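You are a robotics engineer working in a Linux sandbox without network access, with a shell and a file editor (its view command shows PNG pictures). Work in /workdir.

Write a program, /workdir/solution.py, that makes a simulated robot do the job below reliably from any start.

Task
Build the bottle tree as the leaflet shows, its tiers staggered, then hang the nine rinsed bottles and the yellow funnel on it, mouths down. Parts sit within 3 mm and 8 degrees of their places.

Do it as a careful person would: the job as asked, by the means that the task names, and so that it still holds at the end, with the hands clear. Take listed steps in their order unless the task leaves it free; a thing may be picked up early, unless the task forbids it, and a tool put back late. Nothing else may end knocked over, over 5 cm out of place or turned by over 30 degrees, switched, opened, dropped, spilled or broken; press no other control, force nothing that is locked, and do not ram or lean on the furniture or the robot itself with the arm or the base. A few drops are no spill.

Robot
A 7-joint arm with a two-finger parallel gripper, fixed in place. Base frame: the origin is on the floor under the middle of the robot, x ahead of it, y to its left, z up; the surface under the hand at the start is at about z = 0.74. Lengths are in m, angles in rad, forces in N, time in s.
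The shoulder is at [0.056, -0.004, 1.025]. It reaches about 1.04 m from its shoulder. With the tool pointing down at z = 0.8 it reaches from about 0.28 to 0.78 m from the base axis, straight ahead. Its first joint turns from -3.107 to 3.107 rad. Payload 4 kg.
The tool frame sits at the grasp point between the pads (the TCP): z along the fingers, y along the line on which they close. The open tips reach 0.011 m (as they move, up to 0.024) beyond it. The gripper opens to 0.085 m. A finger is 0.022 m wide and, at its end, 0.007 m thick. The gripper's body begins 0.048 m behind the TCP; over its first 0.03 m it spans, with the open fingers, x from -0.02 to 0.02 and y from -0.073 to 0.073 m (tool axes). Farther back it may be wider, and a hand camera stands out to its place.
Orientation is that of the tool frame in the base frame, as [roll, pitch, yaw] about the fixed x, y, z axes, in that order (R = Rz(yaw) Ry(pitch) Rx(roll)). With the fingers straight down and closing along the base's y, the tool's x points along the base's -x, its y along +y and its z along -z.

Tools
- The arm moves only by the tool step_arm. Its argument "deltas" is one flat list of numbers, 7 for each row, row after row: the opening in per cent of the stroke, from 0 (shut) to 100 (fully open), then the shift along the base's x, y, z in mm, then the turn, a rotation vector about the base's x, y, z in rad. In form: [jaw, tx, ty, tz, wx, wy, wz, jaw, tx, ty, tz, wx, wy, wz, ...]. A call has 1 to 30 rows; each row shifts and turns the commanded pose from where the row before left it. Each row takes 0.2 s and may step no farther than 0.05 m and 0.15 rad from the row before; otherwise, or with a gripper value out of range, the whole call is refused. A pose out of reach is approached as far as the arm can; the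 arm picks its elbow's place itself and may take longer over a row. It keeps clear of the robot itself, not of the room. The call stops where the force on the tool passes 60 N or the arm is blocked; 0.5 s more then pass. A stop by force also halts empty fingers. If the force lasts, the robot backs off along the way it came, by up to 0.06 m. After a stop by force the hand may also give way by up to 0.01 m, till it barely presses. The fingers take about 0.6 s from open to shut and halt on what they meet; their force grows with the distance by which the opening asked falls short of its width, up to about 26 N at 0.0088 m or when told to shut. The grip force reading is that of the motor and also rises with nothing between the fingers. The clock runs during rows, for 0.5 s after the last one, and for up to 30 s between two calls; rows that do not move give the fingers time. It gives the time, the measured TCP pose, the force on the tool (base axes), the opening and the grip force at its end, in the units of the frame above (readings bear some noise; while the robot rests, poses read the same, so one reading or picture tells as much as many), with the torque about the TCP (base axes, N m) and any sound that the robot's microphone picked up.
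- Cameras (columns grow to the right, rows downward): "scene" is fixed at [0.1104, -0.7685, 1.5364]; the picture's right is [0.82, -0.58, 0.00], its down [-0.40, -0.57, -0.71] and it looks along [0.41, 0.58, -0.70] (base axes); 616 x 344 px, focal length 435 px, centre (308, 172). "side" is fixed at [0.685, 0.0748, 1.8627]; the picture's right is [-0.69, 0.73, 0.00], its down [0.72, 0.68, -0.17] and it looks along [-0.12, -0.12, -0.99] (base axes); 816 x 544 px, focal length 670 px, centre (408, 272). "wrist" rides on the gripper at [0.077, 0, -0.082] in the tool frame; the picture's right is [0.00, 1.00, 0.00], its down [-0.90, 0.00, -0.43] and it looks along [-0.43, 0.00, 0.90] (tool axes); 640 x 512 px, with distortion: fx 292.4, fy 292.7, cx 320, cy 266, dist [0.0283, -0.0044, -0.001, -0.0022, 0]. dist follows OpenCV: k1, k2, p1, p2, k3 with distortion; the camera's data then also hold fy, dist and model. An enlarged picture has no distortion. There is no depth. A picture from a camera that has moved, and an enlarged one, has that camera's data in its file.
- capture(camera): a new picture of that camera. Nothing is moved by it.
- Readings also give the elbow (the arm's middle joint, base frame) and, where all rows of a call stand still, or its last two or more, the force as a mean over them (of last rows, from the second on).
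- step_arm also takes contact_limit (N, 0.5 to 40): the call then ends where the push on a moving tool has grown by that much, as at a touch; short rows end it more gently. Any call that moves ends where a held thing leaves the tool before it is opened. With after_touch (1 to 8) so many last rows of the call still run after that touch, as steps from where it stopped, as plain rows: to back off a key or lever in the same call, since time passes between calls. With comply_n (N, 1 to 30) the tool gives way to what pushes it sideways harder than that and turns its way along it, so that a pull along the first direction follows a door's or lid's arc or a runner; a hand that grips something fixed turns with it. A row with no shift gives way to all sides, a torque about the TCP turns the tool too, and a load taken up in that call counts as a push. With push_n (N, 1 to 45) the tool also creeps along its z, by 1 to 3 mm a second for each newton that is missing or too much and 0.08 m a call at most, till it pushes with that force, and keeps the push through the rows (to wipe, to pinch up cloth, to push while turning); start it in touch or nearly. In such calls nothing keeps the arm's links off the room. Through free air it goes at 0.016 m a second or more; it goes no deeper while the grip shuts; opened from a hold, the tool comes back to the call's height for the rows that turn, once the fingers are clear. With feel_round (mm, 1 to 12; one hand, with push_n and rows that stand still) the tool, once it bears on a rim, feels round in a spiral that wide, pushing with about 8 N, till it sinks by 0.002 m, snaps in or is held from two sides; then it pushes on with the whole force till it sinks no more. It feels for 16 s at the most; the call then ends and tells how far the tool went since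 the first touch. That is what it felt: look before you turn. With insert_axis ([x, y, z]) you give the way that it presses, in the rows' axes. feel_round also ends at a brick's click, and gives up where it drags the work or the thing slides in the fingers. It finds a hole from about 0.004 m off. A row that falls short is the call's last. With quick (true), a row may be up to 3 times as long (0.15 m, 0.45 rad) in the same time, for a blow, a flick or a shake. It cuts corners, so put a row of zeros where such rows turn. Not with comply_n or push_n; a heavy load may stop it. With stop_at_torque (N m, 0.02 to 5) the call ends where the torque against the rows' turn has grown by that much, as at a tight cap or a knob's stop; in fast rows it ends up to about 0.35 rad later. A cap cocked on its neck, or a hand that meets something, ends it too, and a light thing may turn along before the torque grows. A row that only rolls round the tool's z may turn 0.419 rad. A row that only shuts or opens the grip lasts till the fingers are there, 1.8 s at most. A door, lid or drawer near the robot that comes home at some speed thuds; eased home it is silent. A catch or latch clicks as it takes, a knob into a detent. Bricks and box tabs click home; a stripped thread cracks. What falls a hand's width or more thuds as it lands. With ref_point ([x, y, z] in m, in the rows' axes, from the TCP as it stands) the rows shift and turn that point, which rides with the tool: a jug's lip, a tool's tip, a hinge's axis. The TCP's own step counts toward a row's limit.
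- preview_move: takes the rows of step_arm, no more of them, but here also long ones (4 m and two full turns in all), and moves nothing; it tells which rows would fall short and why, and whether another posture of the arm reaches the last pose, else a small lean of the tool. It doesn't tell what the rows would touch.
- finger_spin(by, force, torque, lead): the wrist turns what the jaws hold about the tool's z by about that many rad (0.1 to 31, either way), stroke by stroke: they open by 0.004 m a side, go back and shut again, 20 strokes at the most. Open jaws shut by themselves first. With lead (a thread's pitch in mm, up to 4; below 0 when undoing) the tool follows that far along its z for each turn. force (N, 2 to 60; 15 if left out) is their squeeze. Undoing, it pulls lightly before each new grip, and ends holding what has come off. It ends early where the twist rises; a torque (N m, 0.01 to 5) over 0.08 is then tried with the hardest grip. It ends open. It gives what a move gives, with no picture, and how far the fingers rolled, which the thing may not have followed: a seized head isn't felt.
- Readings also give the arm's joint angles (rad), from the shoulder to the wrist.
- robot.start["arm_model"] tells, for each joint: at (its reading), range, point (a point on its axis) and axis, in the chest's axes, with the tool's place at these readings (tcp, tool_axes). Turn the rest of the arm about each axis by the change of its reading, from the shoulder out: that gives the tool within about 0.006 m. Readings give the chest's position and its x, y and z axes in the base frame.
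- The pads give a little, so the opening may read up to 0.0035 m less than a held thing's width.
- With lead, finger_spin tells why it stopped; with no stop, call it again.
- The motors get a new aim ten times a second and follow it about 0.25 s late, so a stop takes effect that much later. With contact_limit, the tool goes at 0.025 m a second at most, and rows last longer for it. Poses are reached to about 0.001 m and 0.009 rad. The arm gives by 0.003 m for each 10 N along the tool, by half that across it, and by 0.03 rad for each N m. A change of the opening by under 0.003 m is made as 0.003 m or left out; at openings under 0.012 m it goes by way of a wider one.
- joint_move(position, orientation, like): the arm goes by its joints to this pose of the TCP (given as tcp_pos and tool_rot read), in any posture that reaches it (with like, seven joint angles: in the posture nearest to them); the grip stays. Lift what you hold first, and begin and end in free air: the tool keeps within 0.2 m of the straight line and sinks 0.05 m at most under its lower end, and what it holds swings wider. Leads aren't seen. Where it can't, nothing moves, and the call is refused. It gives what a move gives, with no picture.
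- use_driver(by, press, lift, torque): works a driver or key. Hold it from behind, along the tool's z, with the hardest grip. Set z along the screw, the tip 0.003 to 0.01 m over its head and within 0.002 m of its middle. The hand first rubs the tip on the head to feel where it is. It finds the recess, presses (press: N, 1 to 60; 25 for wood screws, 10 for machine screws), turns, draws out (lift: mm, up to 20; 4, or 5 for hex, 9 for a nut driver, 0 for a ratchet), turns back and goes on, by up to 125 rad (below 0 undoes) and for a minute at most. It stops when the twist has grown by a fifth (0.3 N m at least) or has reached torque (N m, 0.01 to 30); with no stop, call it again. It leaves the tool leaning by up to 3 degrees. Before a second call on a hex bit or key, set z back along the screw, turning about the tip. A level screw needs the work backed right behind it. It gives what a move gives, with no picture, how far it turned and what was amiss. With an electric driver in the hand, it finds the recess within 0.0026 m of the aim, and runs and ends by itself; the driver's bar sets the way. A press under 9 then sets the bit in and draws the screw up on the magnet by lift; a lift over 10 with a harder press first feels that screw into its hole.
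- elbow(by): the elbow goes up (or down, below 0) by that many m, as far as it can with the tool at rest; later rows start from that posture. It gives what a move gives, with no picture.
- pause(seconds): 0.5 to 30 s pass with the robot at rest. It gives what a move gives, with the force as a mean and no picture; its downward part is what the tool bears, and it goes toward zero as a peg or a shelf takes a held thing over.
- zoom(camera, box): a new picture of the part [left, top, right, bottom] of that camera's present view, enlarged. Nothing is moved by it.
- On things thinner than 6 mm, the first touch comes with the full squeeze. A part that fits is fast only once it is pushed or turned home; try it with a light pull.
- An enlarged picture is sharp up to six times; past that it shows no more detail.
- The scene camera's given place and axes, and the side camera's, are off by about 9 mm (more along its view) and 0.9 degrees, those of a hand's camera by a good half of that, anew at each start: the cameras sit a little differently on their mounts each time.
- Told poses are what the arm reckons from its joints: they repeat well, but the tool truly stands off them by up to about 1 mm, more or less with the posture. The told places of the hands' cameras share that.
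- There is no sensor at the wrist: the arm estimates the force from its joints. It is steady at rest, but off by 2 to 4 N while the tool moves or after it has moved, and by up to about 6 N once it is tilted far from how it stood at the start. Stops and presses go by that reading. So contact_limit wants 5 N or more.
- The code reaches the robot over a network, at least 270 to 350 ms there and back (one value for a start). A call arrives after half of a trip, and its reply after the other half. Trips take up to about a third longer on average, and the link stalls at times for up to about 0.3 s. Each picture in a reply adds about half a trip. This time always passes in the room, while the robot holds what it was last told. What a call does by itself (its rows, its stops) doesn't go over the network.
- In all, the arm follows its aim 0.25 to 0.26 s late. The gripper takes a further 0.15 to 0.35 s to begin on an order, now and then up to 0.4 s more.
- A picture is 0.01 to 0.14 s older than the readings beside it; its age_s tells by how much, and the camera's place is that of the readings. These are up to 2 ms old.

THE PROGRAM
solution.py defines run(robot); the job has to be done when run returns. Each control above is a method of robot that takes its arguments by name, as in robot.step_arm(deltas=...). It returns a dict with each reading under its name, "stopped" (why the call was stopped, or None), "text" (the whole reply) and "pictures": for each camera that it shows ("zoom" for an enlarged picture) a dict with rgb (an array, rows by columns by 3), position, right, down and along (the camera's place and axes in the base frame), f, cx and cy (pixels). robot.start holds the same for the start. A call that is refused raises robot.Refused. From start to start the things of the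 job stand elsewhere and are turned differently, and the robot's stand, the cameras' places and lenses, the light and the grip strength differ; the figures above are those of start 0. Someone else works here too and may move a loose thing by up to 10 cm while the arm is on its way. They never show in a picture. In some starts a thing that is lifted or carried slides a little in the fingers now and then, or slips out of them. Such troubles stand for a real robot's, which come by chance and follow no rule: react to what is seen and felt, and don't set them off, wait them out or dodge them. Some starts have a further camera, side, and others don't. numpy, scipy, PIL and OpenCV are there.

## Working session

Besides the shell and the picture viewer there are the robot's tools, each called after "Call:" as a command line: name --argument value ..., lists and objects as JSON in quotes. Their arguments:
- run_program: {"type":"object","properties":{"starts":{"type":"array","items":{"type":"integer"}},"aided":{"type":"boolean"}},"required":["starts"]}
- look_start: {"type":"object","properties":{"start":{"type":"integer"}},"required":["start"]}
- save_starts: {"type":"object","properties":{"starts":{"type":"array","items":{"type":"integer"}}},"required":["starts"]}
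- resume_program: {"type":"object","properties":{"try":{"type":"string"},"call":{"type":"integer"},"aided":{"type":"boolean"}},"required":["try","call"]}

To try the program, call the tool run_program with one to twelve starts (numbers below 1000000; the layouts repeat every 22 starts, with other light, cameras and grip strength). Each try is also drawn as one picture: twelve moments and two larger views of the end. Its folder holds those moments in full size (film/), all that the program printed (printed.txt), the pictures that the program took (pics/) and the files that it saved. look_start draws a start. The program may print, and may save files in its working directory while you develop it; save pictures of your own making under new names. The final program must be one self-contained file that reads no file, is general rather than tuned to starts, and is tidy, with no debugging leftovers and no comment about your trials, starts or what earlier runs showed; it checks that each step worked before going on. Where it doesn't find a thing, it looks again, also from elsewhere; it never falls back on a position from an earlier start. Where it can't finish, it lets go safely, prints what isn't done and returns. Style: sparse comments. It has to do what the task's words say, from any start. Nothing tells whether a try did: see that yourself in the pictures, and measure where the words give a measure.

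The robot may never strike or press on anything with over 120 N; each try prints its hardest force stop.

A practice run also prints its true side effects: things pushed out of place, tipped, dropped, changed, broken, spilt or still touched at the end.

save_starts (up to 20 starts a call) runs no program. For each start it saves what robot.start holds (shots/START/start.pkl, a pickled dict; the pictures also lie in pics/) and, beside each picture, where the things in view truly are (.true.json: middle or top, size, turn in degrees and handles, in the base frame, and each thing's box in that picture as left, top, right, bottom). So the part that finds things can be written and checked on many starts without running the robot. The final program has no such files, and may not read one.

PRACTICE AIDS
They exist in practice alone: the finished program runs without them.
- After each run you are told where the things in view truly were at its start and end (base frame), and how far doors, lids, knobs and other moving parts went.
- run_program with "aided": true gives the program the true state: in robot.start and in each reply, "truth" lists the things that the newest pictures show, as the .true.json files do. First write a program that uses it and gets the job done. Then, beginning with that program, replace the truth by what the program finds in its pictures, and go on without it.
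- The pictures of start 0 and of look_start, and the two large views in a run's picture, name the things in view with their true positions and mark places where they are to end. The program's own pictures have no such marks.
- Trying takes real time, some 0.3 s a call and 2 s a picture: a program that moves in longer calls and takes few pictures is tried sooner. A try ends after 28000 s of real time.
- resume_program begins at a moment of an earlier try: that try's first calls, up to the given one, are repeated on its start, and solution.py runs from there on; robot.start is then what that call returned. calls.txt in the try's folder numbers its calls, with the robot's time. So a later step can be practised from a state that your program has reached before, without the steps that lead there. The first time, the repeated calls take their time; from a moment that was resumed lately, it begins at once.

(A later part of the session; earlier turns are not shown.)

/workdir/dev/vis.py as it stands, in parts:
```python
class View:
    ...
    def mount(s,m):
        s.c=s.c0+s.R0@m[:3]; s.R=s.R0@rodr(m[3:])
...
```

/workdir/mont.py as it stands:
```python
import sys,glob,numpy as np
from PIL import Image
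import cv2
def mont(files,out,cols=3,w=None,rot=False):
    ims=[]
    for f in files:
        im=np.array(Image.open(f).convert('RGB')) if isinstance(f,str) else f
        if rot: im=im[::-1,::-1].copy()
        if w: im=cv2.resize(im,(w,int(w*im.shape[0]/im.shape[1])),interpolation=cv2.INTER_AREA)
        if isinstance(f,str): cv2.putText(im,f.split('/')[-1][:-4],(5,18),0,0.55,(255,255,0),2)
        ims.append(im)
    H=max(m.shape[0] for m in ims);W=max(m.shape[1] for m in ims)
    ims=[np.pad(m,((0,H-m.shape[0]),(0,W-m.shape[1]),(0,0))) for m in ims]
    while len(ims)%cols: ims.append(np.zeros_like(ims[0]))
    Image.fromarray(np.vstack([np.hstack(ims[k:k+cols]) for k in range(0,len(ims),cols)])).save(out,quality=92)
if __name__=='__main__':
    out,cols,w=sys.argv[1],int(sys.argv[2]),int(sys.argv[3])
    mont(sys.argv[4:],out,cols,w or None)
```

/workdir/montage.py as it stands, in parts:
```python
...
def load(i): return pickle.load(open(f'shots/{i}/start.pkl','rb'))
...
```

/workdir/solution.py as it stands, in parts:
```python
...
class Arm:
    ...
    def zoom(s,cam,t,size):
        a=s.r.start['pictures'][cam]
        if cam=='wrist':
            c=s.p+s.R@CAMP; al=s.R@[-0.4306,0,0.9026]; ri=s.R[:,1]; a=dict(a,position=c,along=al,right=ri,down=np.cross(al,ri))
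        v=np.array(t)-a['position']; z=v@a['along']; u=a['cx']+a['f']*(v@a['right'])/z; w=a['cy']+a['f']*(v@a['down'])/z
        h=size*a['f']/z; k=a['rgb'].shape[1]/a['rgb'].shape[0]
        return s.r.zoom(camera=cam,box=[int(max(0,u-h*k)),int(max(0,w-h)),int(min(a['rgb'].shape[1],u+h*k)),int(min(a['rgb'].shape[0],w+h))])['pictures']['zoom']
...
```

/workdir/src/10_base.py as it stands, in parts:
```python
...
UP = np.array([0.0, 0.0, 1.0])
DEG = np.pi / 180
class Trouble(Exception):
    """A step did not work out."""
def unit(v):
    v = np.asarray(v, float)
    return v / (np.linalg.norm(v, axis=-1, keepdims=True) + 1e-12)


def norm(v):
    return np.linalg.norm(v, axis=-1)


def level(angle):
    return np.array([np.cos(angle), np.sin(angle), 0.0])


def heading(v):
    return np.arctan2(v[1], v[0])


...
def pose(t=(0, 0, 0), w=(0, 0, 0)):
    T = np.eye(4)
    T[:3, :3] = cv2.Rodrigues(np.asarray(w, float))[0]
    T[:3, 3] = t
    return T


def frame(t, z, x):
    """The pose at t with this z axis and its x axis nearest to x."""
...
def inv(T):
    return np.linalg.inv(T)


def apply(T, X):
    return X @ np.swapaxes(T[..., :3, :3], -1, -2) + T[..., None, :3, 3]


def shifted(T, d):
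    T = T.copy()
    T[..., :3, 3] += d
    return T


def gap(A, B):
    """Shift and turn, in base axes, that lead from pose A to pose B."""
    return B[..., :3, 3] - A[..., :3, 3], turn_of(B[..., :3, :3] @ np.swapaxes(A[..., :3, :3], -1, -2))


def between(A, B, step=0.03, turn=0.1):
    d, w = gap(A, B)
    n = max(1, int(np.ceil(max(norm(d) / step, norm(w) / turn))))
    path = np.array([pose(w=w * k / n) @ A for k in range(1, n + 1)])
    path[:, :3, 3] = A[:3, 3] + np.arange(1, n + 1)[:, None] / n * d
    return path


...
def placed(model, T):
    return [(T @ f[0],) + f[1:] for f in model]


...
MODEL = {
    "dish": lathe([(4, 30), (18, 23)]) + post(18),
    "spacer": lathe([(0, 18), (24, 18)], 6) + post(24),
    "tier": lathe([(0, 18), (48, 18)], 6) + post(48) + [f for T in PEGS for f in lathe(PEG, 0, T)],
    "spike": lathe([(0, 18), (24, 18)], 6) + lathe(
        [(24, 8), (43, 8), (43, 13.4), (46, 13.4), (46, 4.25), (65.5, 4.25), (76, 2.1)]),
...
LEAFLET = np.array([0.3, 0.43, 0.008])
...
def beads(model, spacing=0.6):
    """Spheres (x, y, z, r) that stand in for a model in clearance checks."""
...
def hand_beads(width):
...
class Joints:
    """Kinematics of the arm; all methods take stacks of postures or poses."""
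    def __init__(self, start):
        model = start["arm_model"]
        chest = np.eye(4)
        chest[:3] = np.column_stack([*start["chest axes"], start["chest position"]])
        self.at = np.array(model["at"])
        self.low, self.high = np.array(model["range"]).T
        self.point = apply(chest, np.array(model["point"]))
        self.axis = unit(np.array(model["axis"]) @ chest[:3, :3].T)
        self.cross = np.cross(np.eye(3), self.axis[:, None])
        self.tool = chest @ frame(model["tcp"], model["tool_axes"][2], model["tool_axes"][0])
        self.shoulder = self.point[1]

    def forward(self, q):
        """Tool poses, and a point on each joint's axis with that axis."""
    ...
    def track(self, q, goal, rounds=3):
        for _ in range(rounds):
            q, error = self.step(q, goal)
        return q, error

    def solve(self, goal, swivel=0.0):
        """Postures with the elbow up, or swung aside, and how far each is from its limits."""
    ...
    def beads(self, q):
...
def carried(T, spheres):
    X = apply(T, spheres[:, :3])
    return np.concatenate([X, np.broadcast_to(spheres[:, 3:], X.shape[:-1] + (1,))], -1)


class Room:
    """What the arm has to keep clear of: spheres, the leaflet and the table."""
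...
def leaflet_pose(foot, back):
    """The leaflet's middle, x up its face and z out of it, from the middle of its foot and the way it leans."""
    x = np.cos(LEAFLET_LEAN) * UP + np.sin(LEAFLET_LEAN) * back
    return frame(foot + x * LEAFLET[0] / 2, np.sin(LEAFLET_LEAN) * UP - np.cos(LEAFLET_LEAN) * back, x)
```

```bash
cd /workdir; cat > src/20_vision.py <<'E'


# ---------------------------------------------------------------- seeing

class View:
    """A picture without distortion, with its camera's pose corrected by the mount's error."""

    def __init__(self, picture, mount=np.zeros(6), hand=None):
        self.rgb, self.f = picture["rgb"], picture["f"]
        self.middle = np.array([picture["cx"], picture["cy"]])
        self.told = frame(picture["position"], picture["along"], picture["right"])
        self.hand = np.zeros((0, 4)) if hand is None else hand
        self.tone = cv2.GaussianBlur(20 * np.sqrt(self.rgb.astype(np.float32) + 10), (0, 0), 1.0)
        self.correct(mount)

    def correct(self, mount):
        T = self.told @ pose(mount[:3], mount[3:])
        self.eye, self.R = T[:3, 3], T[:3, :3]

    def pixel(self, X):
        Y = (X - self.eye) @ self.R
        return Y[..., :2] / np.maximum(Y[..., 2:], 1e-3) * self.f + self.middle

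    def on_level(self, uv, z):
        d = np.concatenate([(uv - self.middle) / self.f, np.ones(np.shape(uv)[:-1] + (1,))], -1) @ self.R.T
        return self.eye + d * (z - self.eye[2]) / np.minimum(d[..., 2:], -1e-3)

    def scale(self, point):
        """Pixels to a metre at this point."""
        return self.f / max((point - self.eye) @ self.R[:, 2], 0.02)

    def shows(self, X):
        uv = self.pixel(X)
        ok = (uv > 3).all(-1) & (uv < np.array(self.rgb.shape[1::-1]) - 4).all(-1)
        ray = X - self.eye
        far, ray = norm(ray), unit(ray)
        for sphere in self.hand:
            c = sphere[:3] - self.eye
            s = ray @ c
            ok &= ~((s > 0) & (s < far + 0.004) & (c @ c - s * s < sphere[3] ** 2))
        return ok

    def colours(self):
        r, g, b = np.moveaxis(cv2.GaussianBlur(self.rgb, (0, 0), 0.8).astype(np.float32) + 4, -1, 0)
        red = (r > 1.55 * g) & (r > 1.6 * b) & (g < 1.7 * b)
        yellow = ~red & (g > 1.6 * b) & (r > 1.9 * b)
        blue = b > 1.17 * r
        return {"red": red, "yellow": yellow, "blue": blue, "pale": ~(red | yellow | blue) & (g > 70)}


COLOUR = {"dish": "red", "tier": "red", "spacer": "pale", "spike": "pale", "funnel": "yellow"}
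HEX_NORMALS = np.array([level(a)[:2] for a in np.arange(3) * 60 * DEG])


def sample(image, uv):
    flat = uv.reshape(-1, 2).astype(np.float32)
    rows = np.resize(flat, (len(flat) // 1024 + 1, 1024, 2))
    out = cv2.remap(image, rows, None, cv2.INTER_LINEAR, borderMode=cv2.BORDER_REPLICATE)
    return out.reshape((-1,) + image.shape[2:])[:len(flat)].reshape(uv.shape[:-1] + image.shape[2:])


def disc(radius):
    return cv2.getStructuringElement(cv2.MORPH_ELLIPSE, (2 * int(radius) + 1,) * 2)


def opened(mask, radius):
    return cv2.morphologyEx(mask.astype(np.uint8), cv2.MORPH_OPEN, disc(radius)) > 0


def grown(mask, radius):
    return cv2.dilate(mask.astype(np.uint8), disc(radius)) > 0


def ring(z, r, sides, n=24):
    a = (np.arange(6) + 0.5) * 60 * DEG if sides else np.arange(n) * 2 * np.pi / n
    r = r / np.cos(30 * DEG) if sides else r
    return np.column_stack([r * np.cos(a), r * np.sin(a), np.full(len(a), z)])


def edges(model, eye, step=0.0015):
    """Points on the creases and outlines of a model, with their tangents."""
    points, tangents = [], []
    for T, z0, z1, r0, r1, sides in model:
        lines = []
        if sides:
            A, B = ring(z0, r0, 6), ring(z1, r1, 6)
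            lines = [*zip(A, np.roll(A, 1, 0)), *zip(B, np.roll(B, 1, 0)), *zip(A, B)]
        else:
            for z, r in {(z0, r0), (z1, r1)}:
                C = ring(z, r, 0, int(np.clip(6.28 * r / step, 8, 160)))
                points.append(apply(T, C))
                tangents.append(np.cross(UP, C) / r @ T[:3, :3].T)
            e = (eye - T[:3, 3]) @ T[:3, :3]
            k = (r0 + (r1 - r0) * (e[2] - z0) / (z1 - z0)) / (norm(e[:2]) + 1e-9) if z1 > z0 else 1
            if abs(k) < 1:
                for u in (level(heading(e) + np.arccos(k)), level(heading(e) - np.arccos(k))):
                    lines.append((r0 * u + z0 * UP, r1 * u + z1 * UP))
        for a, b in lines:
            n = max(1, int(norm(b - a) / step))
            points.append(apply(T, a + (b - a) * np.arange(1, n + 1)[:, None] / (n + 1)))
            tangents.append(np.tile(T[:3, :3] @ unit(b - a), (n, 1)))
    return np.vstack(points), np.vstack(tangents)


def hidden(model, X, eye):
    d = unit(eye - X)
    s = np.r_[0.0007, 0.0014, np.arange(0.002, 0.02, 0.001), np.arange(0.02, 0.2, 0.0025)]
    out = np.zeros(len(X), bool)
    for T, z0, z1, r0, r1, sides in model:
        if z1 > z0:
            o, e = (X - T[:3, 3]) @ T[:3, :3], d @ T[:3, :3]
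            near = norm(np.cross(UP * (z0 + z1) / 2 - o, e)) < np.hypot(1.16 * max(r0, r1), (z1 - z0) / 2)
            k = np.flatnonzero(near & ~out)
            Y = o[k, None] + s[:, None] * e[k, None]
            rho = np.abs(Y[..., :2] @ HEX_NORMALS.T).max(-1) if sides else norm(Y[..., :2])
            z = Y[..., 2]
            out[k] = ((z > z0 - 1e-5) & (z < z1 + 1e-5) & (rho < r0 + (r1 - r0) * (z - z0) / (z1 - z0) - 1.5e-4)).any(1)
    return out


def silhouette(view, model):
    out = np.zeros(view.rgb.shape[:2], np.uint8)
    for T, z0, z1, r0, r1, sides in model:
        uv = view.pixel(apply(T, np.vstack([ring(z0, r0, sides), ring(z1, r1, sides)])))
        cv2.fillConvexPoly(out, cv2.convexHull(np.round(np.clip(uv, -4000, 4000) * 8).astype(np.int32)), 1, shift=3)
    return out > 0


def covered(view, spheres):
    """The pixels behind these spheres."""
    out = np.zeros(view.rgb.shape[:2], np.uint8)
    for s in spheres:
        ray = s[:3] - view.eye
        if ray @ view.R[:, 2] > s[3]:
            rim = apply(frame(s[:3], ray, view.R[:, 0]), ring(0, s[3] * 1.08, 0, 16))
            cv2.fillConvexPoly(out, cv2.convexHull(np.clip(view.pixel(rim), -4000, 4000).astype(np.int32)), 1)
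    return out > 0


def nearest_edges(image, uv, n, reach):
    """How far along each normal the best step in colour lies, and its strength."""
    s = np.arange(-reach - 1, reach + 2.0)
    line, t = uv[:, None] + s[:, None] * n[:, None], n[:, None, ::-1] * [1, -1]
    profile = sum(sample(image, line + k * t) for k in (-3, -1.5, 0, 1.5, 3)) / 5
    g = norm(np.gradient(profile.reshape(len(uv), len(s), -1), axis=1))
    peak = (g[:, 1:-1] >= g[:, :-2]) & (g[:, 1:-1] >= g[:, 2:])
    i, k = np.arange(len(uv)), (np.sqrt(g[:, 1:-1]) * peak * np.exp(-0.7 * (s[1:-1] / reach) ** 2)).argmax(1) + 1
    a, b, c = g[i, k - 1], g[i, k], g[i, k + 1]
    return s[k] + np.clip(0.5 * (a - c) / np.minimum(a - 2 * b + c, -1e-6), -1, 1), b * peak[i, k - 1]


def refine(views, model, T, spread, reaches, axes=np.eye(3), blockers=(), mount=None, images=None):
    """Fits a model's pose to the edges in the views.

    spread tells how far it may shift along and turn about the axes, reaches how far (mm) edges are
    sought in each round. A given mount is fitted too, in place. Also gives the share of edges that fit.
    """
    spread = np.r_[spread, np.repeat([0.006, 0.01], 3) * (mount is not None)] + 1e-7
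    moved, share = np.r_[np.zeros(6), np.zeros(6) if mount is None else mount], 0.0
    for reach in reaches:
        shape, J, offsets, weights, widths = placed(model, T), [], [], [], []
        for view, image in zip(views, images or [v.tone for v in views]):
            X, tangent = edges(shape, view.eye)
            ok = view.shows(X)
            ok[ok] = ~hidden(shape + list(blockers), X[ok], view.eye)
            if ok.sum() < 12:
                continue
            X, uv = X[ok], view.pixel(X[ok])
            n = unit(view.pixel(X + 1e-4 * tangent[ok]) - uv)[:, ::-1] * [1, -1]
            pixels = max(2, int(round(reach * 1e-3 * view.scale(X.mean(0)))))
            offset, strength = nearest_edges(image, uv, n, pixels)
            Y = (X - view.eye) @ view.R
            g = view.f / Y[:, 2:] * np.column_stack([n, -(n * Y[:, :2]).sum(1) / Y[:, 2]])
            G = g @ view.R.T
            J.append(np.hstack([G @ axes, np.cross(X - T[:3, 3], G) @ axes, -g, -np.cross(Y, g)]))
            offsets.append(offset)
            weights.append(np.clip((strength - 1) / 4, 0, 1))
            widths.append(np.full(len(X), max(0.7, pixels / 4)))
        if not J:
            return T, 0.0
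        J, offsets, weights, widths = map(np.concatenate, (J, offsets, weights, widths))
        step = np.zeros(12)
        for _ in range(6):
            w = 0.1 * weights / (widths ** 2 + (J @ step - offsets) ** 2)
            step = np.linalg.solve(J.T @ (J * w[:, None]) + np.diag(spread ** -2), J.T @ (w * offsets) - moved / spread ** 2)
        moved += step
        T = shifted(pose(T[:3, 3], axes @ step[3:6]) @ shifted(T, -T[:3, 3]), axes @ step[:3])
        if mount is not None:
            mount[:] = moved[6:]
            for view in views:
                view.correct(mount)
        share = ((weights > 0.25) & (np.abs(J @ step - offsets) < 1.5)).mean()
    return T, share


def match(view, mask, model, T, reach):
    """Slides a model's silhouette over a mask; gives the best shift in pixels and its score."""
    body = silhouette(view, model and placed(model, T))
    if body.sum() < 20:
        return np.zeros(2), 0.0
    scale = view.scale(T[:3, 3])
    rim = grown(body, max(2, 0.005 * scale)) & ~body
    x, y, w, h = cv2.boundingRect(rim.astype(np.uint8))
    template = (body / body.sum() - 0.6 * rim / max(1, rim.sum()))[y:y + h, x:x + w]
    m = int(reach * scale)
    area = np.pad(mask.astype(np.float32), m)[y:y + h + 2 * m, x:x + w + 2 * m]
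    _, score, _, at = cv2.minMaxLoc(cv2.matchTemplate(area, template.astype(np.float32), cv2.TM_CCORR))
    return np.array(at, float) - m, score


def standing(view, kind, near, table, reach):
    """The pose of the upright part that best fills its colour's pixels near a place, and the score."""
    mask, model = view.colours()[COLOUR[kind]], MODEL[kind]
    yaws = {"tier": np.arange(0, 120, 6), "funnel": [0]}.get(kind, np.arange(0, 60, 7.5))
    at = np.r_[near[:2], table]
    for slide in (reach, 0.012):
        tries = [(*match(view, mask, model, pose(at, UP * yaw * DEG), slide), yaw) for yaw in yaws]
        shift, score, yaw = max(tries, key=lambda t: t[1])
        at = view.on_level(view.pixel(at + 0.03 * UP) + shift, table + 0.03) - 0.03 * UP
    return pose(at, UP * yaw * DEG), score


class Plan:
    """Colours of the table top as seen from above, put together from several views."""
    CELL = 0.0025

    def __init__(self, views, z):
        x, y = np.meshgrid(np.arange(-0.3, 1.25, self.CELL), np.arange(-1.1, 1.1, self.CELL), indexing="ij")
        self.X = np.dstack([x, y, np.full(x.shape, z)])
        self.steep = np.zeros(x.shape)
        self.masks = {name: np.zeros(x.shape, bool) for name in ("red", "yellow", "blue", "pale")}
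        for view in views:
            uv = view.pixel(self.X)
            free = np.pad(~covered(view, view.hand)[2:-2, 2:-2], 2).astype(np.float32)
            steep = unit(view.eye - self.X)[..., 2] * (sample(free, uv) > 0.99)
            better = steep > self.steep
            self.steep[better] = steep[better]
            for name, mask in view.colours().items():
                self.masks[name][better] = sample(mask.astype(np.float32), uv)[better] > 0.5

    def blobs(self, colour, thinnest, least, most):
        """Middles and sizes of the patches of a colour that lie on the table."""
        labels, _ = ndimage.label(opened(self.masks[colour], thinnest / 2 / self.CELL))
        out = []
        for k, box in enumerate(ndimage.find_objects(labels), 1):
            box = tuple(slice(max(0, s.start - 10), s.stop + 10) for s in box)
            body = labels[box] == k
            size = np.sqrt(body.sum()) * self.CELL
            if least < size < most:
                around = grown(body, 8) & ~grown(body, 2) & ~self.masks["red"][box]
                if around.any() and self.masks["blue"][box][around].mean() > 0.4:
                    out.append((self.X[box][body].mean(0), size))
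        return out

    def leaflet(self, dish):
        """The leaflet's pose from its foot: the nearest long pale edge behind the dish."""
        pale = opened(ndimage.binary_fill_holes(self.masks["pale"]), 4)
        P = self.X[pale & ~opened(~self.masks["blue"] & pale, 0) | (pale & grown(self.masks["blue"], 2))] - dish
        best = None
        for a in heading(dish) + np.arange(-50, 50, 0.5) * DEG:
            depth, across = P @ level(a), P @ level(a + 90 * DEG)
            counts = np.histogram(depth[np.abs(across) < 0.35], np.arange(0.12, 0.37, 0.004))[0]
            counts = counts[1:] + counts[:-1]
            k = np.argmax(counts * np.linspace(1, 0.5, len(counts)))
            if best is None or counts[k] * (1 - 0.5 * k / len(counts)) > best[0]:
                at = 0.124 + 0.004 * k
                best = counts[k] * (1 - 0.5 * k / len(counts)), a, at, across[(np.abs(depth - at) < 0.005) & (np.abs(across) < 0.45)]
        _, a, depth, across = best
        if len(across) < 120:
            return None
        starts = np.arange(-0.45, 0.05, 0.005)[:, None]
        inside = ((across > starts) & (across < starts + LEAFLET[1])).sum(1)
        middle = starts[inside >= inside.max() - 2].mean() + LEAFLET[1] / 2
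        return leaflet_pose(np.r_[dish[:2], self.X[0, 0, 2]] + depth * level(a) + middle * level(a + 90 * DEG), level(a))
E
cat > src/30_arm.py <<'E'


# ---------------------------------------------------------------- moving

CAMERA = frame([0.077, 0, -0.082], [-0.4306, 0, 0.9026], [0, 1, 0])


def tool_pose(reading):
    return pose(reading["tcp_pos"], Rotation.from_euler("xyz", reading["tool_rot"]).as_rotvec())


def aimed(target, distance, ray, side, ahead=15 * DEG):
    """The tool pose whose camera sees the target along the ray, ahead of the fingers."""
    T = frame([0, 0, 0], ray, side) @ pose(w=[0, 25.5 * DEG - ahead, 0])
    return shifted(T, target - distance * unit(ray) - T[:3, :3] @ CAMERA[:3, 3])


class Arm:
    def __init__(self, robot):
        self.robot, self.joints = robot, Joints(robot.start)
        self.lens = robot.start["pictures"]["wrist"]
        self.mount, self.jaw = np.zeros(6), 100.0
        self.load = np.zeros((0, 4))
        self.random = np.random.default_rng(0)
        self.note(robot.start)
        self.aim = self.T

    def note(self, reading):
        self.T, self.q = tool_pose(reading), np.array(reading["joint angles"])
        self.width, self.force = reading["width"], np.array(reading["ft_force"])
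        self.stopped, self.text = reading["stopped"], reading["text"]

    def run(self, path, **options):
        """Sends the tool through these poses, one a row. False if the call was stopped."""
        for k in range(0, len(path), 30):
            poses = np.array([self.aim, *path[k:k + 30]])
            d, w = gap(poses[:-1], poses[1:])
            rows = np.column_stack([np.full(len(d), self.jaw), 1000 * d, w])
            self.note(self.robot.step_arm(deltas=rows.ravel().tolist(), **options))
            d, w = gap(self.T, poses[-1])
            short = norm(d) > 0.004 or norm(w) > 0.03
            self.aim = self.T if self.stopped or short else poses[-1]
            if self.stopped or short:
                return False
        return True

    def line(self, goal, step=0.02, **options):
        return self.run(between(self.aim, goal, step), **options)

    def set_jaw(self, width):
        self.jaw = float(np.clip(width / 0.085 * 100, 0, 100))
        self.run([self.aim] * 2)

    def snap(self, target=None, radius=None):
        """A picture from the hand: all of its view, or the part round a target."""
        h, w = self.lens["rgb"].shape[:2]
        box = [0, 0, w, h]
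        if target is not None:
            Y = apply(inv(self.T @ CAMERA @ pose(self.mount[:3], self.mount[3:])), target[None])[0]
            k = self.lens["f"] / max(Y[2], 0.03)
            half = np.array([w / h, 1]) * np.clip(radius * k * norm(Y) / max(Y[2], 0.03), h / 12, h / 2)
            at = np.clip(Y[:2] * k + [self.lens["cx"], self.lens["cy"]], half, [w, h] - half)
            box = [int(v) for v in (*(at - half), *(at + half))]
        picture = self.robot.zoom(camera="wrist", box=box)["pictures"]["zoom"]
        hand = hand_beads(self.width)
        return View(picture, self.mount, carried(self.T, hand[hand[:, 2] > -0.09]))

    def clearance(self, room, T, q, width=None, load=None):
        hand = hand_beads(max(self.width, self.jaw * 0.00085) if width is None else width)
        hand = np.vstack([hand, self.load if load is None else load])
        return np.minimum(room.clearance(carried(T, hand)), room.clearance(self.joints.beads(q)) - 0.015)

    def follow(self, path):
        """The postures in which the arm would pass these poses, or None."""
        q, out = self.q, []
        for T in path:
            q, error = self.joints.track(q, T)
            if error > 0.002 or self.joints.slack(q) < min(0.03, self.joints.slack(self.q) - 0.02):
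                return None
            out.append(q)
        return np.array(out)

    def route(self, corners):
        """Postures along straight joint moves, a row apart, slower at both ends."""
        Q = np.vstack([np.linspace(a, b, 24, endpoint=False) for a, b in zip(corners, corners[1:])] + [corners[-1]])
        T = self.joints.forward(Q)[0]
        d, w = gap(T[:-1], T[1:])
        rows = np.max([norm(d) / 0.04, norm(w) / 0.12, np.abs(np.diff(Q, axis=0)).max(1) / 0.14], 0)
        rows = np.r_[0, np.cumsum(rows + 1e-6)]
        pace = np.ones(int(rows[-1]) + 3)
        pace[[1, -2]], pace[[0, -1]] = 0.75, 0.35
        at = np.cumsum(pace) / pace.sum() * rows[-1]
        return np.column_stack([np.interp(at, rows, column) for column in Q.T])

    def travel(self, goal, room, swivel=0.0, margin=0.035):
        """Goes to a pose through free air."""
        for _ in range(3):
            end, slack = self.joints.solve(goal[None], swivel)
            if slack[0] < 0:
                raise Trouble("a pose is out of reach")
            Q = self.find_route(end[0], room, margin)
            path = self.joints.forward(Q)[0]
            path[-1] = goal
            path = np.vstack([between(a, b, 0.048, 0.145) for a, b in zip([self.aim, *path], path)])
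            postures = self.follow(path)
            if postures is not None and np.abs(postures[-1] - end[0]).max() < 0.8 \
                    and room.clearance(self.joints.beads(postures)).min() > 0.015:
                if self.run(path):
                    return
            else:
                self.by_joints(Q)
                if self.line(goal):
                    return
            if self.stopped:
                raise Trouble(self.stopped)
        raise Trouble("the arm did not get there")

    def by_joints(self, Q):
        for q in Q[::-1][::8][::-1]:
            T = self.joints.forward(q)[0]
            try:
                self.note(self.robot.joint_move(position=T[:3, 3].tolist(), like=q.tolist(),
                                                orientation=Rotation.from_matrix(T[:3, :3]).as_euler("xyz").tolist()))
            except self.robot.Refused:
                continue
            self.aim = self.T if self.stopped else T
            if self.stopped:
                raise Trouble(self.stopped)

    def find_route(self, end, room, margin):
        ends = np.array([self.q, end])
        T_ends = self.joints.forward(ends)[0]
        tight = self.clearance(room, T_ends, ends) - 0.004
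        best = None
        for k in range(90):
            corners = [self.q, end]
            if k:
                lift = 0.04 * min(k, 6) * (np.ones(2) if k <= 6 else self.random.uniform(0, 1.2, 2))
                sway = (k > 6) * self.random.normal(0, 0.05, (2, 3)) * [1, 1, 0]
                back = (k > 6) * self.random.uniform(0, 0.1, (2, 1)) * T_ends[:, :3, 2]
                inward = unit(T_ends[:, :3, 3] * [1, 1, 0]) * lift[:, None] * (0.25 if k <= 6 else self.random.uniform(0, 0.8))
                via = self.joints.track(ends, shifted(T_ends, lift[:, None] * UP + sway - back - inward), 6)[0]
                via = np.clip(via, self.joints.low + 0.1, self.joints.high - 0.1)
                via[:, 3] = np.maximum(via[:, 3], 0.3)
                corners = [self.q, *via[[[0, 1], [0], [1]][0 if k <= 6 else k % 3]], end]
            Q = self.route(corners)
            T = self.joints.forward(Q)[0]
            away = norm(T[:, None, :3, 3] - T_ends[:, :3, 3])
            need = np.minimum(margin, (tight + 0.15 * away).min(1))
            lack = max(0, (need - self.clearance(room, T, Q)).max())
            cost = len(Q) + 3000 * lack + 20 * (lack > 0)
            if best is None or cost < best[0]:
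                best = cost, lack, Q
            if best[1] == 0 and (k <= 6 or k > 25):
                break
        if best[1] > 0.6 * margin:
            raise Trouble("there is no clear way")
        return best[2]
E
cat > dev/e4.py <<'E'

import pickle,time
def run(robot):
    arm=Arm(robot); out={}
    room=Room(0.74+0.1)
    scene=View(robot.start['pictures']['scene'])
    plan=Plan([scene],0.76)
    dish=max(plan.blobs('red',0.05,0.08,0.3),key=lambda b:b[1])[0]; print('dish',dish)
    az=heading(dish); views=[]
    for d in (0.55,0,-0.55):
        u=level(az+d)
        T=aimed(0.6*u+0.74*UP,0.55,0.15*u-UP,u,20*DEG)
        arm.travel(T,room); views.append(arm.snap()); print(arm.text.split('\n')[0],arm.q,np.round(gap(arm.T,T),4).ravel())
    out['survey']=views
    views=[]
    dish=max(Plan(out['survey'],0.76).blobs('red',0.05,0.08,0.3),key=lambda b:b[1])[0]
    room=Room(0.74+0.05)
    for side,dist,lean,ahead in ((0,0.36,0.3,15),(1.3,0.27,0.2,15),(-1.3,0.4,0.2,20),(-2.6,0.3,0.35,15)):
        T=aimed(dish,dist,lean*level(az)-UP,level(az+side),ahead*DEG)
        arm.travel(T,room); views.append(arm.snap(dish,0.135)); print(arm.text.split('\n')[0],arm.q,np.round(gap(arm.T,T),4).ravel())
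    out['dish']=views
    if robot.start['tcp_pos'][0]<0.4582 and robot.start['tcp_pos'][0]>0.458:
        T0=arm.T
        for k in range(12):
            arm.line(shifted(arm.aim,[0.0003*(2<k<9),0,0])); print(np.round(gap(T0,arm.T),4).ravel())
    B=[t for t in robot.start['truth'] if t['name']=='rinsed bottle']
    c=np.mean([t['centre'] for t in B],0); d=level(B[0]['yaw']*DEG+np.pi/2); views=[]
    for dist,side,off in ((0.36,level(heading(c)),0),(0.36,d,0),(0.24,d,0.06)):
        T=aimed(c-off*d,dist,0.1*side-UP,side,15*DEG)
        arm.travel(T,room); views.append(arm.snap())
    out['bottles']=views; out['truth']=robot.start['truth']
    for k in ('survey','dish','bottles'): out[k]=[{a:b for a,b in v.__dict__.items() if a!='tone'} for v in out[k]]
    pickle.dump(out,open('views.pkl','wb'))
E
cat src/10_base.py src/20_vision.py src/30_arm.py dev/e4.py > solution.py
```

```text
(no output)
```

Call:
run_program --starts '[0,7]' --aided true

```text
start 0: the program ran to its end; ended at 75 s after 42 calls; force stops 0; side effects: none; picture: runs/007_start0/film.png
truly, at the start (base frame, m): drip dish middle [0.63, -0.112, 0.757], turned 18.0 degrees; white spacer middle [0.408, -0.217, 0.76], turned 111.0 degrees; peg tier middle [0.411, -0.343, 0.776], turned -89.0 degrees; rinsed bottle middle [0.452, 0.126, 0.763], turned -175.0 degrees; rinsed bottle middle [0.439, 0.265, 0.763], turned -175.0 degrees; rinsed bottle middle [0.521, 0.132, 0.763], turned -175.0 degrees; peg tier middle [0.522, -0.519, 0.776], turned -94.0 degrees; rinsed bottle middle [0.507, 0.272, 0.763], turned -175.0 degrees; rinsed bottle middle [0.589, 0.139, 0.763], turned -175.0 degrees; rinsed bottle middle [0.576, 0.278, 0.763], turned -175.0 degrees; peg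 tier middle [0.72, -0.378, 0.776], turned 119.0 degrees; rinsed bottle middle [0.658, 0.145, 0.763], turned -175.0 degrees; rinsed bottle middle [0.645, 0.285, 0.763], turned -175.0 degrees; rinsed bottle middle [0.727, 0.152, 0.763], turned -175.0 degrees; white spacer middle [0.41, -0.103, 0.76], turned 65.0 degrees; top spike middle [0.337, -0.22, 0.778], turned 126.0 degrees
truly, at the end (base frame, m): drip dish middle [0.63, -0.112, 0.757], turned 18.0 degrees; white spacer middle [0.408, -0.217, 0.76], turned 111.0 degrees; peg tier middle [0.411, -0.343, 0.776], turned -89.0 degrees; rinsed bottle middle [0.452, 0.126, 0.763], turned -175.0 degrees; rinsed bottle middle [0.439, 0.265, 0.763], turned -175.0 degrees; rinsed bottle middle [0.521, 0.132, 0.763], turned -175.0 degrees; peg tier middle [0.522, -0.519, 0.776], turned -94.0 degrees; rinsed bottle middle [0.507, 0.272, 0.763], turned -175.0 degrees; rinsed bottle middle [0.589, 0.139, 0.763], turned -175.0 degrees; rinsed bottle middle [0.576, 0.278, 0.763], turned -175.0 degrees; peg tier middle [0.72, -0.378, 0.776], turned 119.0 degrees; rinsed bottle middle [0.658, 0.145, 0.763], turned -175.0 degrees; rinsed bottle middle [0.645, 0.285, 0.763], turned -175.0 degrees; rinsed bottle middle [0.727, 0.152, 0.763], turned -175.0 degrees; white spacer middle [0.41, -0.103, 0.76], turned 65.0 degrees; top spike middle [0.337, -0.22, 0.778], turned 126.0 degrees
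dish [ 0.65004237 -0.12630668  0.76      ]
time_s: 12.2 [ 0.342  0.054 -0.079  1.386  0.017  1.459 -0.063] [ 0.0001  0.0001 -0.     -0.0011 -0.0014 -0.0003]
time_s: 15.3 [-0.016  0.035  0.227  1.408 -0.021  1.452  0.051] [ 0.0004 -0.0002  0.0003  0.0002  0.0031 -0.    ]
time_s: 18.6 [-0.384  0.08   0.539  1.365 -0.082  1.468  0.178] [ 0.0003  0.0004  0.0001  0.0006 -0.0045 -0.003 ]
time_s: 22.2 [ 0.049  0.094  0.305  2.059 -0.108  0.52   0.14 ] [ 0.0001  0.      0.0006  0.0013 -0.001  -0.0012]
time_s: 26.4 [-0.494  0.513 -0.052  1.621 -0.281  0.833  1.749] [0.0004 0.0002 0.0007 0.0021 0.0011 0.004 ]
time_s: 32.9 [ 0.487  0.367  0.717  1.461 -0.154  1.182 -1.295] [-0.0004  0.0005 -0.0008 -0.0007 -0.0009  0.0019]
time_s: 40.7 [-0.094  0.536 -0.005  1.4    0.138  1.042 -2.752] [ 0.0003 -0.0001 -0.0004  0.0003 -0.0032 -0.0015]
[0. 0. 0. 0. 0. 0.]
[0. 0. 0. 0. 0. 0.]
[0.     0.0001 0.     0.     0.     0.    ]
[0.     0.0001 0.     0.     0.     0.    ]
[ 0.0009 -0.0005  0.0002 -0.0004  0.0009 -0.001 ]
[ 0.0009 -0.0004  0.0001 -0.0004  0.0009 -0.001 ]
[ 0.0009 -0.0004  0.0001 -0.0004  0.0009  0.001 ]
[ 0.0023 -0.0001  0.0001 -0.0004  0.0009  0.001 ]
[ 0.0022 -0.0002  0.     -0.0004  0.0009  0.001 ]
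[ 0.0022 -0.0002  0.     -0.0004  0.0009 -0.001 ]
[ 0.0022 -0.0002  0.     -0.0004  0.0009  0.001 ]
[ 0.0022 -0.0002  0.     -0.0004  0.0009  0.001 ]

start 7: the program ran to its end; ended at 50 s after 22 calls; force stops 0; side effects: none; picture: runs/007_start7/film.png
truly, at the start (base frame, m): drip dish middle [0.631, -0.161, 0.757], turned -99.0 degrees; white spacer middle [0.452, -0.065, 0.76], turned -29.0 degrees; peg tier middle [0.483, -0.434, 0.776], turned -124.0 degrees; rinsed bottle middle [0.486, 0.13, 0.763], turned 176.0 degrees; rinsed bottle middle [0.495, 0.27, 0.763], turned 176.0 degrees; rinsed bottle middle [0.554, 0.126, 0.763], turned 176.0 degrees; peg tier middle [0.505, -0.636, 0.776], turned -106.0 degrees; rinsed bottle middle [0.563, 0.266, 0.763], turned 176.0 degrees; rinsed bottle middle [0.623, 0.122, 0.763], turned 176.0 degrees; rinsed bottle middle [0.632, 0.261, 0.763], turned 176.0 degrees; peg tier middle [0.66, -0.418, 0.776], turned -104.0 degrees; rinsed bottle middle [0.692, 0.117, 0.763], turned 176.0 degrees; rinsed bottle middle [0.701, 0.257, 0.763], turned 176.0 degrees; rinsed bottle middle [0.761, 0.113, 0.763], turned 176.0 degrees; white spacer middle [0.427, -0.137, 0.76], turned 178.0 degrees; top spike middle [0.444, -0.217, 0.778], turned 136.0 degrees
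truly, at the end (base frame, m): drip dish middle [0.631, -0.161, 0.757], turned -99.0 degrees; white spacer middle [0.452, -0.065, 0.76], turned -29.0 degrees; peg tier middle [0.483, -0.434, 0.776], turned -124.0 degrees; rinsed bottle middle [0.486, 0.13, 0.763], turned 176.0 degrees; rinsed bottle middle [0.495, 0.27, 0.763], turned 176.0 degrees; rinsed bottle middle [0.554, 0.126, 0.763], turned 176.0 degrees; peg tier middle [0.505, -0.636, 0.776], turned -106.0 degrees; rinsed bottle middle [0.563, 0.266, 0.763], turned 176.0 degrees; rinsed bottle middle [0.623, 0.122, 0.763], turned 176.0 degrees; rinsed bottle middle [0.632, 0.261, 0.763], turned 176.0 degrees; peg tier middle [0.66, -0.418, 0.776], turned -104.0 degrees; rinsed bottle middle [0.692, 0.117, 0.763], turned 176.0 degrees; rinsed bottle middle [0.701, 0.257, 0.763], turned 176.0 degrees; rinsed bottle middle [0.761, 0.113, 0.763], turned 176.0 degrees; white spacer middle [0.427, -0.137, 0.76], turned 178.0 degrees; top spike middle [0.444, -0.217, 0.778], turned 136.0 degrees
dish [ 0.6346242 -0.1727106  0.76     ]
time_s: 6.3 [ 0.993  0.035  0.703  1.415 -0.023  1.452 -0.009] [ 0.0001 -0.0001  0.0009 -0.0018  0.0006 -0.0001]
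time_s: 13.1 [-0.223  0.044  0.101  1.396 -0.017  1.456  0.059] [-0.0003  0.0002  0.0002 -0.0008 -0.0007 -0.0039]
time_s: 16.2 [-0.578  0.086  0.417  1.358 -0.073  1.464  0.173] [ 0.001   0.0002  0.0001  0.0017 -0.0031  0.0002]
time_s: 19.9 [-2.760e-01  1.130e-01  2.000e-03  2.033e+00 -7.000e-03  5.170e-01
  1.900e-02] [ 0.0004 -0.0003  0.0003  0.0037  0.0014 -0.0001]
time_s: 24.2 [-0.744  0.555 -0.356  1.59  -0.047  0.817  1.543] [ 0.0001  0.0001 -0.0001  0.0021  0.001   0.0002]
time_s: 30.4 [ 0.208  0.349  0.393  1.429 -0.012  1.176 -1.431] [ 0.0006 -0.0008 -0.0002  0.0013  0.0011  0.0048]
time_s: 34.3 [ 0.22   0.602  0.646  1.391 -0.297  1.072 -2.435] [ 0.0006  0.0005  0.0005 -0.0026  0.0023  0.0006]
```

```bash
cd /workdir; ls runs
```

```text
003_start0
004_start0
005_start0
006_start0
007_start0
007_start7
```

```bash
cd /workdir; python3 mont.py pics/a.jpg 4 490 runs/007_start7/pics/*zoom.png; cat runs/007_start0/calls.txt | head -12 | tr '\n' ';'; cat runs/007_start7/calls.txt | head -6| tr '\n' ';'
```

```text
1 1.4 s joint_move;2 4.8 s joint_move;3 8.2 s joint_move;4 11.1 s joint_move;5 12.2 s step_arm;6 12.5 s zoom;7 15.3 s step_arm;8 15.6 s zoom;9 18.6 s step_arm;10 18.9 s zoom;11 22.2 s step_arm;12 22.6 s zoom;1 6.3 s step_arm;2 6.6 s zoom;3 8.9 s joint_move;4 12.1 s joint_move;5 13.1 s step_arm;6 13.4 s zoom;
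```

View /workdir/pics/a.jpg

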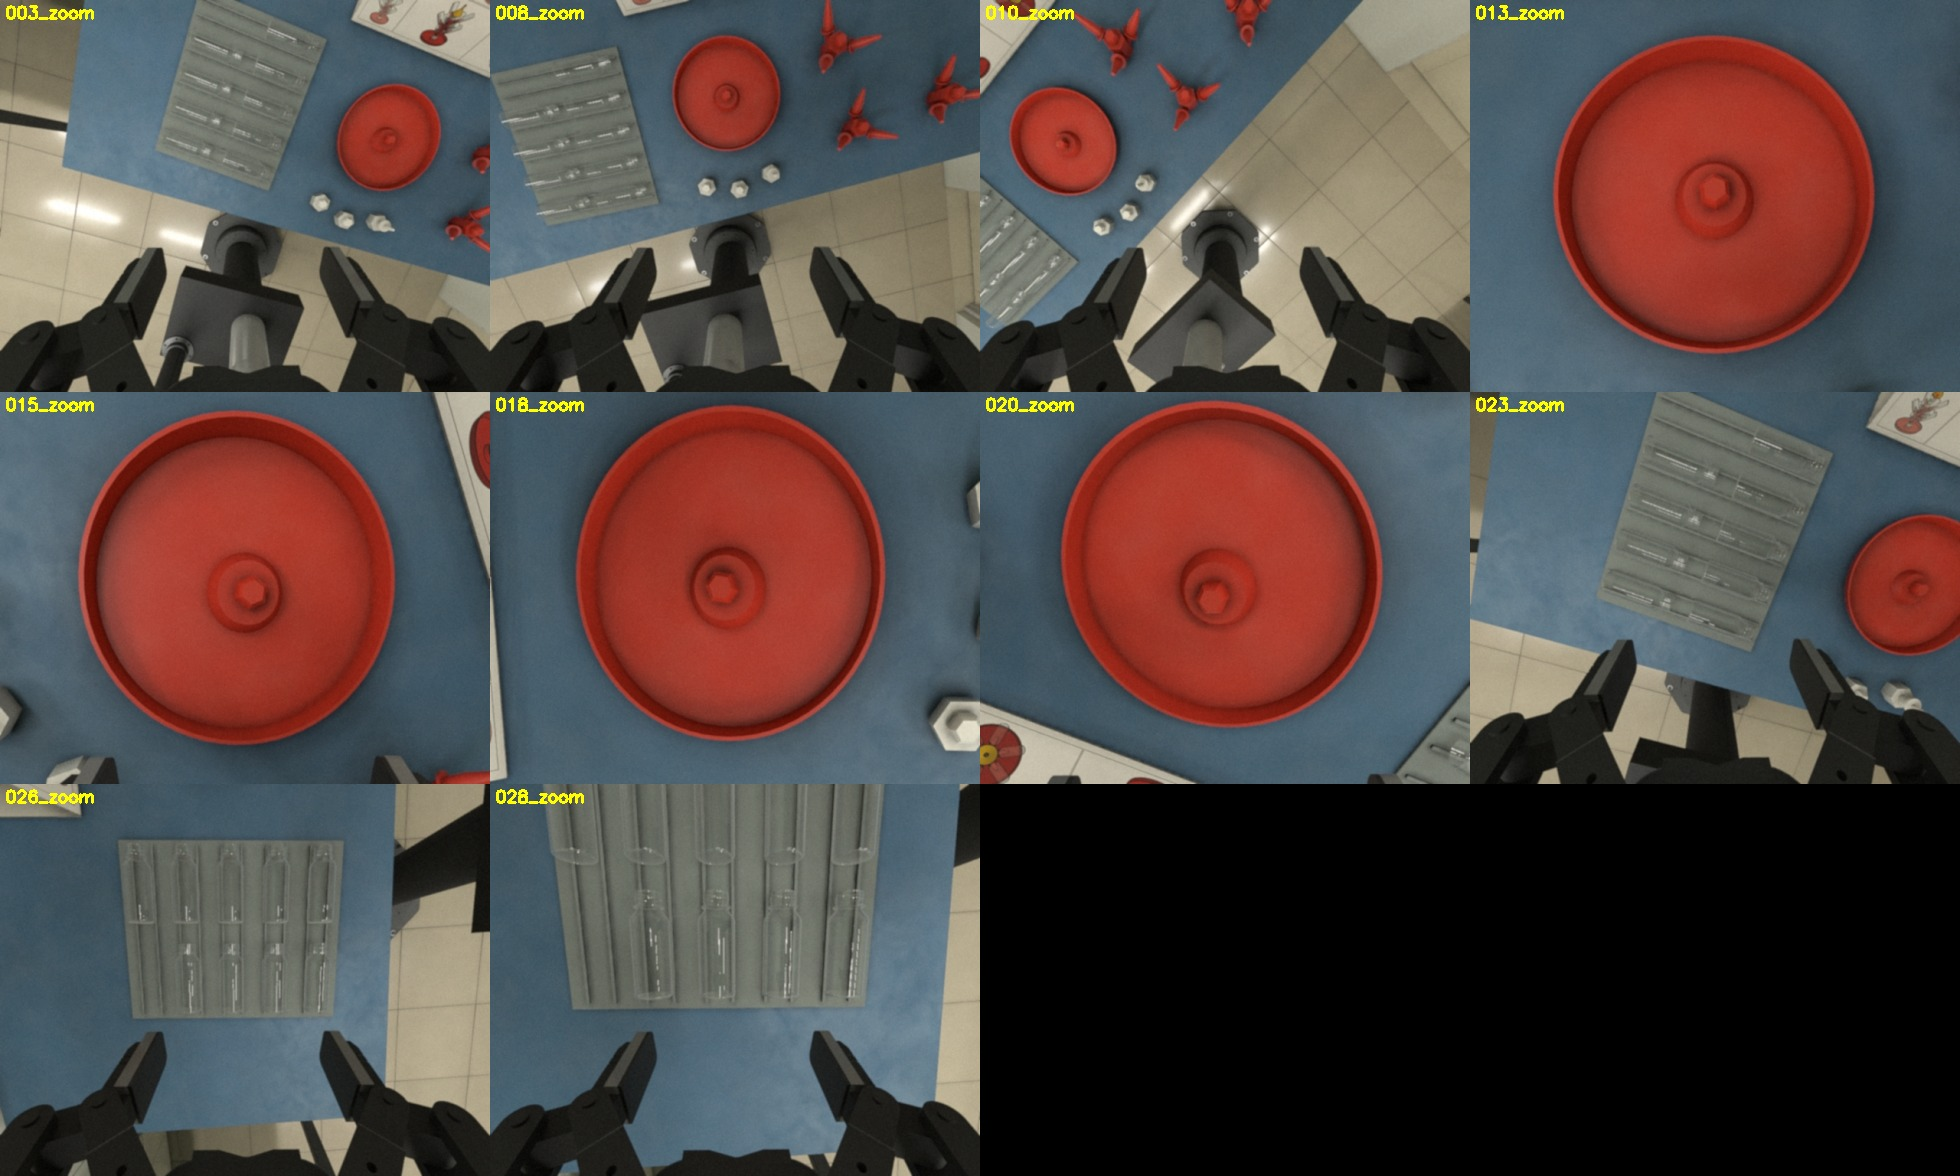

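```bash
cd /workdir; cat > lib.py <<'E'
import glob,pickle,sys,time
for f in sorted(glob.glob('/workdir/src/*.py')): exec(compile(open(f).read(),f,'exec'))
from mont import mont
from PIL import Image
np.set_printoptions(precision=4,suppress=True,linewidth=170)
def revive(d):
    v=View.__new__(View); v.__dict__.update(d); v.tone=cv2.GaussianBlur(20*np.sqrt(v.rgb.astype(np.float32)+10),(0,0),1.0); return v
def draw(v,model,im=None,col=(0,255,0),see=True,step=0.002):
    X,_=edges(model,v.eye,step); X=X[v.shows(X)]
    if see: X=X[~hidden(model,X,v.eye)]
    im=v.rgb.copy() if im is None else im
    for u in v.pixel(X): cv2.circle(im,tuple(np.round(u*8).astype(int)),5,col,-1,cv2.LINE_AA,3)
    return im
E
cat > t_cal.py <<'E'
exec(open('lib.py').read())
for run in ('007_start0','007_start7'):
    D=pickle.load(open(f'runs/{run}/views.pkl','rb')); V=[revive(d) for d in D['dish']]
    tr=[t for t in D['truth'] if t['name']=='drip dish'][0]
    for h in (0.020,0.022,0.024,0.026,0.028):
        m=np.zeros(6)
        for v in V: v.correct(m)
        rim=[(np.eye(4),h,h,0.116,0.116,0)]
        T=pose(np.r_[tr['centre'][:2],0.74]+[0.004,0.003,0],UP*tr['yaw']*DEG)
        ims=[cv2.GaussianBlur(v.colours()['red'].astype(np.float32)*100,(0,0),1.5) for v in V]
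        T,s=refine(V,rim,T,[.01,.01,.003,0,0,0],[15,10,5,2],mount=m,images=ims)
        m1=m.copy()
        T,s=refine(V,rim+MODEL['dish'],T,[.01,.01,.003,0,0,0.1],[2,1.5,1,1,1],mount=m)
        print(h,T[:3,3],heading(T[:3,0])/DEG,round(s,3),m*1000,m1*1000)
    print(tr)
E
python3 t_cal.py; python3 -c "import numpy as np; print(np.load('m0.npy')*1000)"
```

```text
0.02 [ 0.6294 -0.1118  0.7421] 17.674659093393913 0.925 [-2.1079 -3.6552 -3.6198 -6.6333 -7.1145 -1.0608] [-1.9068 -3.4379 -2.9733 -5.1951 -7.1645 -2.3389]
0.022 [ 0.6295 -0.1118  0.7408] 17.61042867074915 0.951 [-2.1037 -3.4305 -4.0913 -6.3431 -7.0716 -1.2217] [-2.1864 -3.2668 -3.667  -5.2983 -6.5511 -1.7054]
0.024 [ 0.6296 -0.1119  0.7392] 17.501292148293253 0.947 [-2.2572 -3.1386 -4.2426 -5.6671 -6.6213 -1.2372] [-2.4698 -3.0961 -4.3688 -5.407  -5.943  -1.0387]
0.026 [ 0.6297 -0.1119  0.7378] 17.310560707635396 0.926 [-2.3671 -3.1188 -4.6249 -6.0221 -6.8317  0.4971] [-2.7505 -2.9305 -5.0633 -5.5233 -5.3398 -0.3835]
0.028 [ 0.63   -0.1119  0.7351] 17.09329360324415 0.803 [-1.896  -3.3412 -3.9809 -5.8432 -8.3205  1.5785] [-3.0358 -2.7532 -5.7677 -5.6161 -4.7297  0.2776]
{'name': 'drip dish', 'centre': [0.63, -0.112, 0.757], 'size': [0.232, 0.232, 0.034], 'yaw': 18.0, 'tilt': 0, 'foot_top_z': [0.74, 0.774]}
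0.02 [ 0.632  -0.1612  0.7397] -98.8578160357523 0.905 [-0.2474 -2.7565 -6.2539 -1.0607  8.9998  5.4032] [-0.0739 -2.3616 -5.8953  0.5656  9.0844  3.8449]
0.022 [ 0.6321 -0.1613  0.7384] -98.74208477178249 0.934 [-0.3887 -2.4508 -6.6506 -0.4718  9.6986  4.4977] [-0.3456 -2.1848 -6.5784  0.4725  9.6504  4.4545]
0.024 [ 0.6322 -0.1614  0.737 ] -98.57244933208541 0.936 [-0.6025 -2.08   -7.0099  0.2058 10.4266  4.0505] [-0.6167 -2.0131 -7.2579  0.3707 10.2165  5.0529]
0.026 [ 0.6325 -0.1615  0.7346] -98.30385061958684 0.892 [-0.0607 -2.2386 -6.5306  0.2807  9.0244  3.7198] [-0.8999 -1.835  -7.9413  0.2812 10.8078  5.6694]
0.028 [ 0.6326 -0.1615  0.7325] -98.2412714818744 0.764 [ 0.7252 -2.544  -6.7057 -0.3647  7.2186  2.638 ] [-1.168  -1.6612 -8.6204  0.1866 11.3497  6.3036]
{'name': 'drip dish', 'centre': [0.631, -0.161, 0.757], 'size': [0.232, 0.232, 0.034], 'yaw': -99.0, 'tilt': 0, 'foot_top_z': [0.74, 0.774]}
[-3.92222921 -3.06238678 -1.5903146  -1.52614965 -1.74497864 -0.39349065]
```

```bash
cd /workdir; cat > t_fing.py <<'E'
exec(open('lib.py').read())
ims=[]
for run,m in (('007_start0',[-2.1,-3.43,-4.09,-6.3,-7.07,-1.2]),('007_start7',[-0.39,-2.45,-6.65,-0.47,9.7,4.5])):
    D=pickle.load(open(f'runs/{run}/views.pkl','rb')); v=revive(D['bottles'][2]); v.correct(np.array(m)/1000)
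    T=v.told@inv(CAMERA); k=4
    im=cv2.resize((255*(v.rgb/255.)**0.6).astype(np.uint8),None,fx=k,fy=k,interpolation=cv2.INTER_CUBIC)
    for s in (1,-1):
        P=np.array([[x,s*0.04265,z] for x,z in ((.011,.011),(-.011,.011),(-.011,-.0265),(.011,-.0265))])
        uv=(v.pixel(apply(T,P))+0.5)*k-0.5
        cv2.polylines(im,[np.round(uv*8).astype(np.int32)],True,(0,255,0),1,cv2.LINE_AA,3)
    ims.append(np.hstack([im[310*k:450*k,110*k:250*k],im[310*k:450*k,390*k:530*k]]))
mont(ims,'pics/a.jpg',1)
E
python3 t_fing.py
```

```text
(no output)
```

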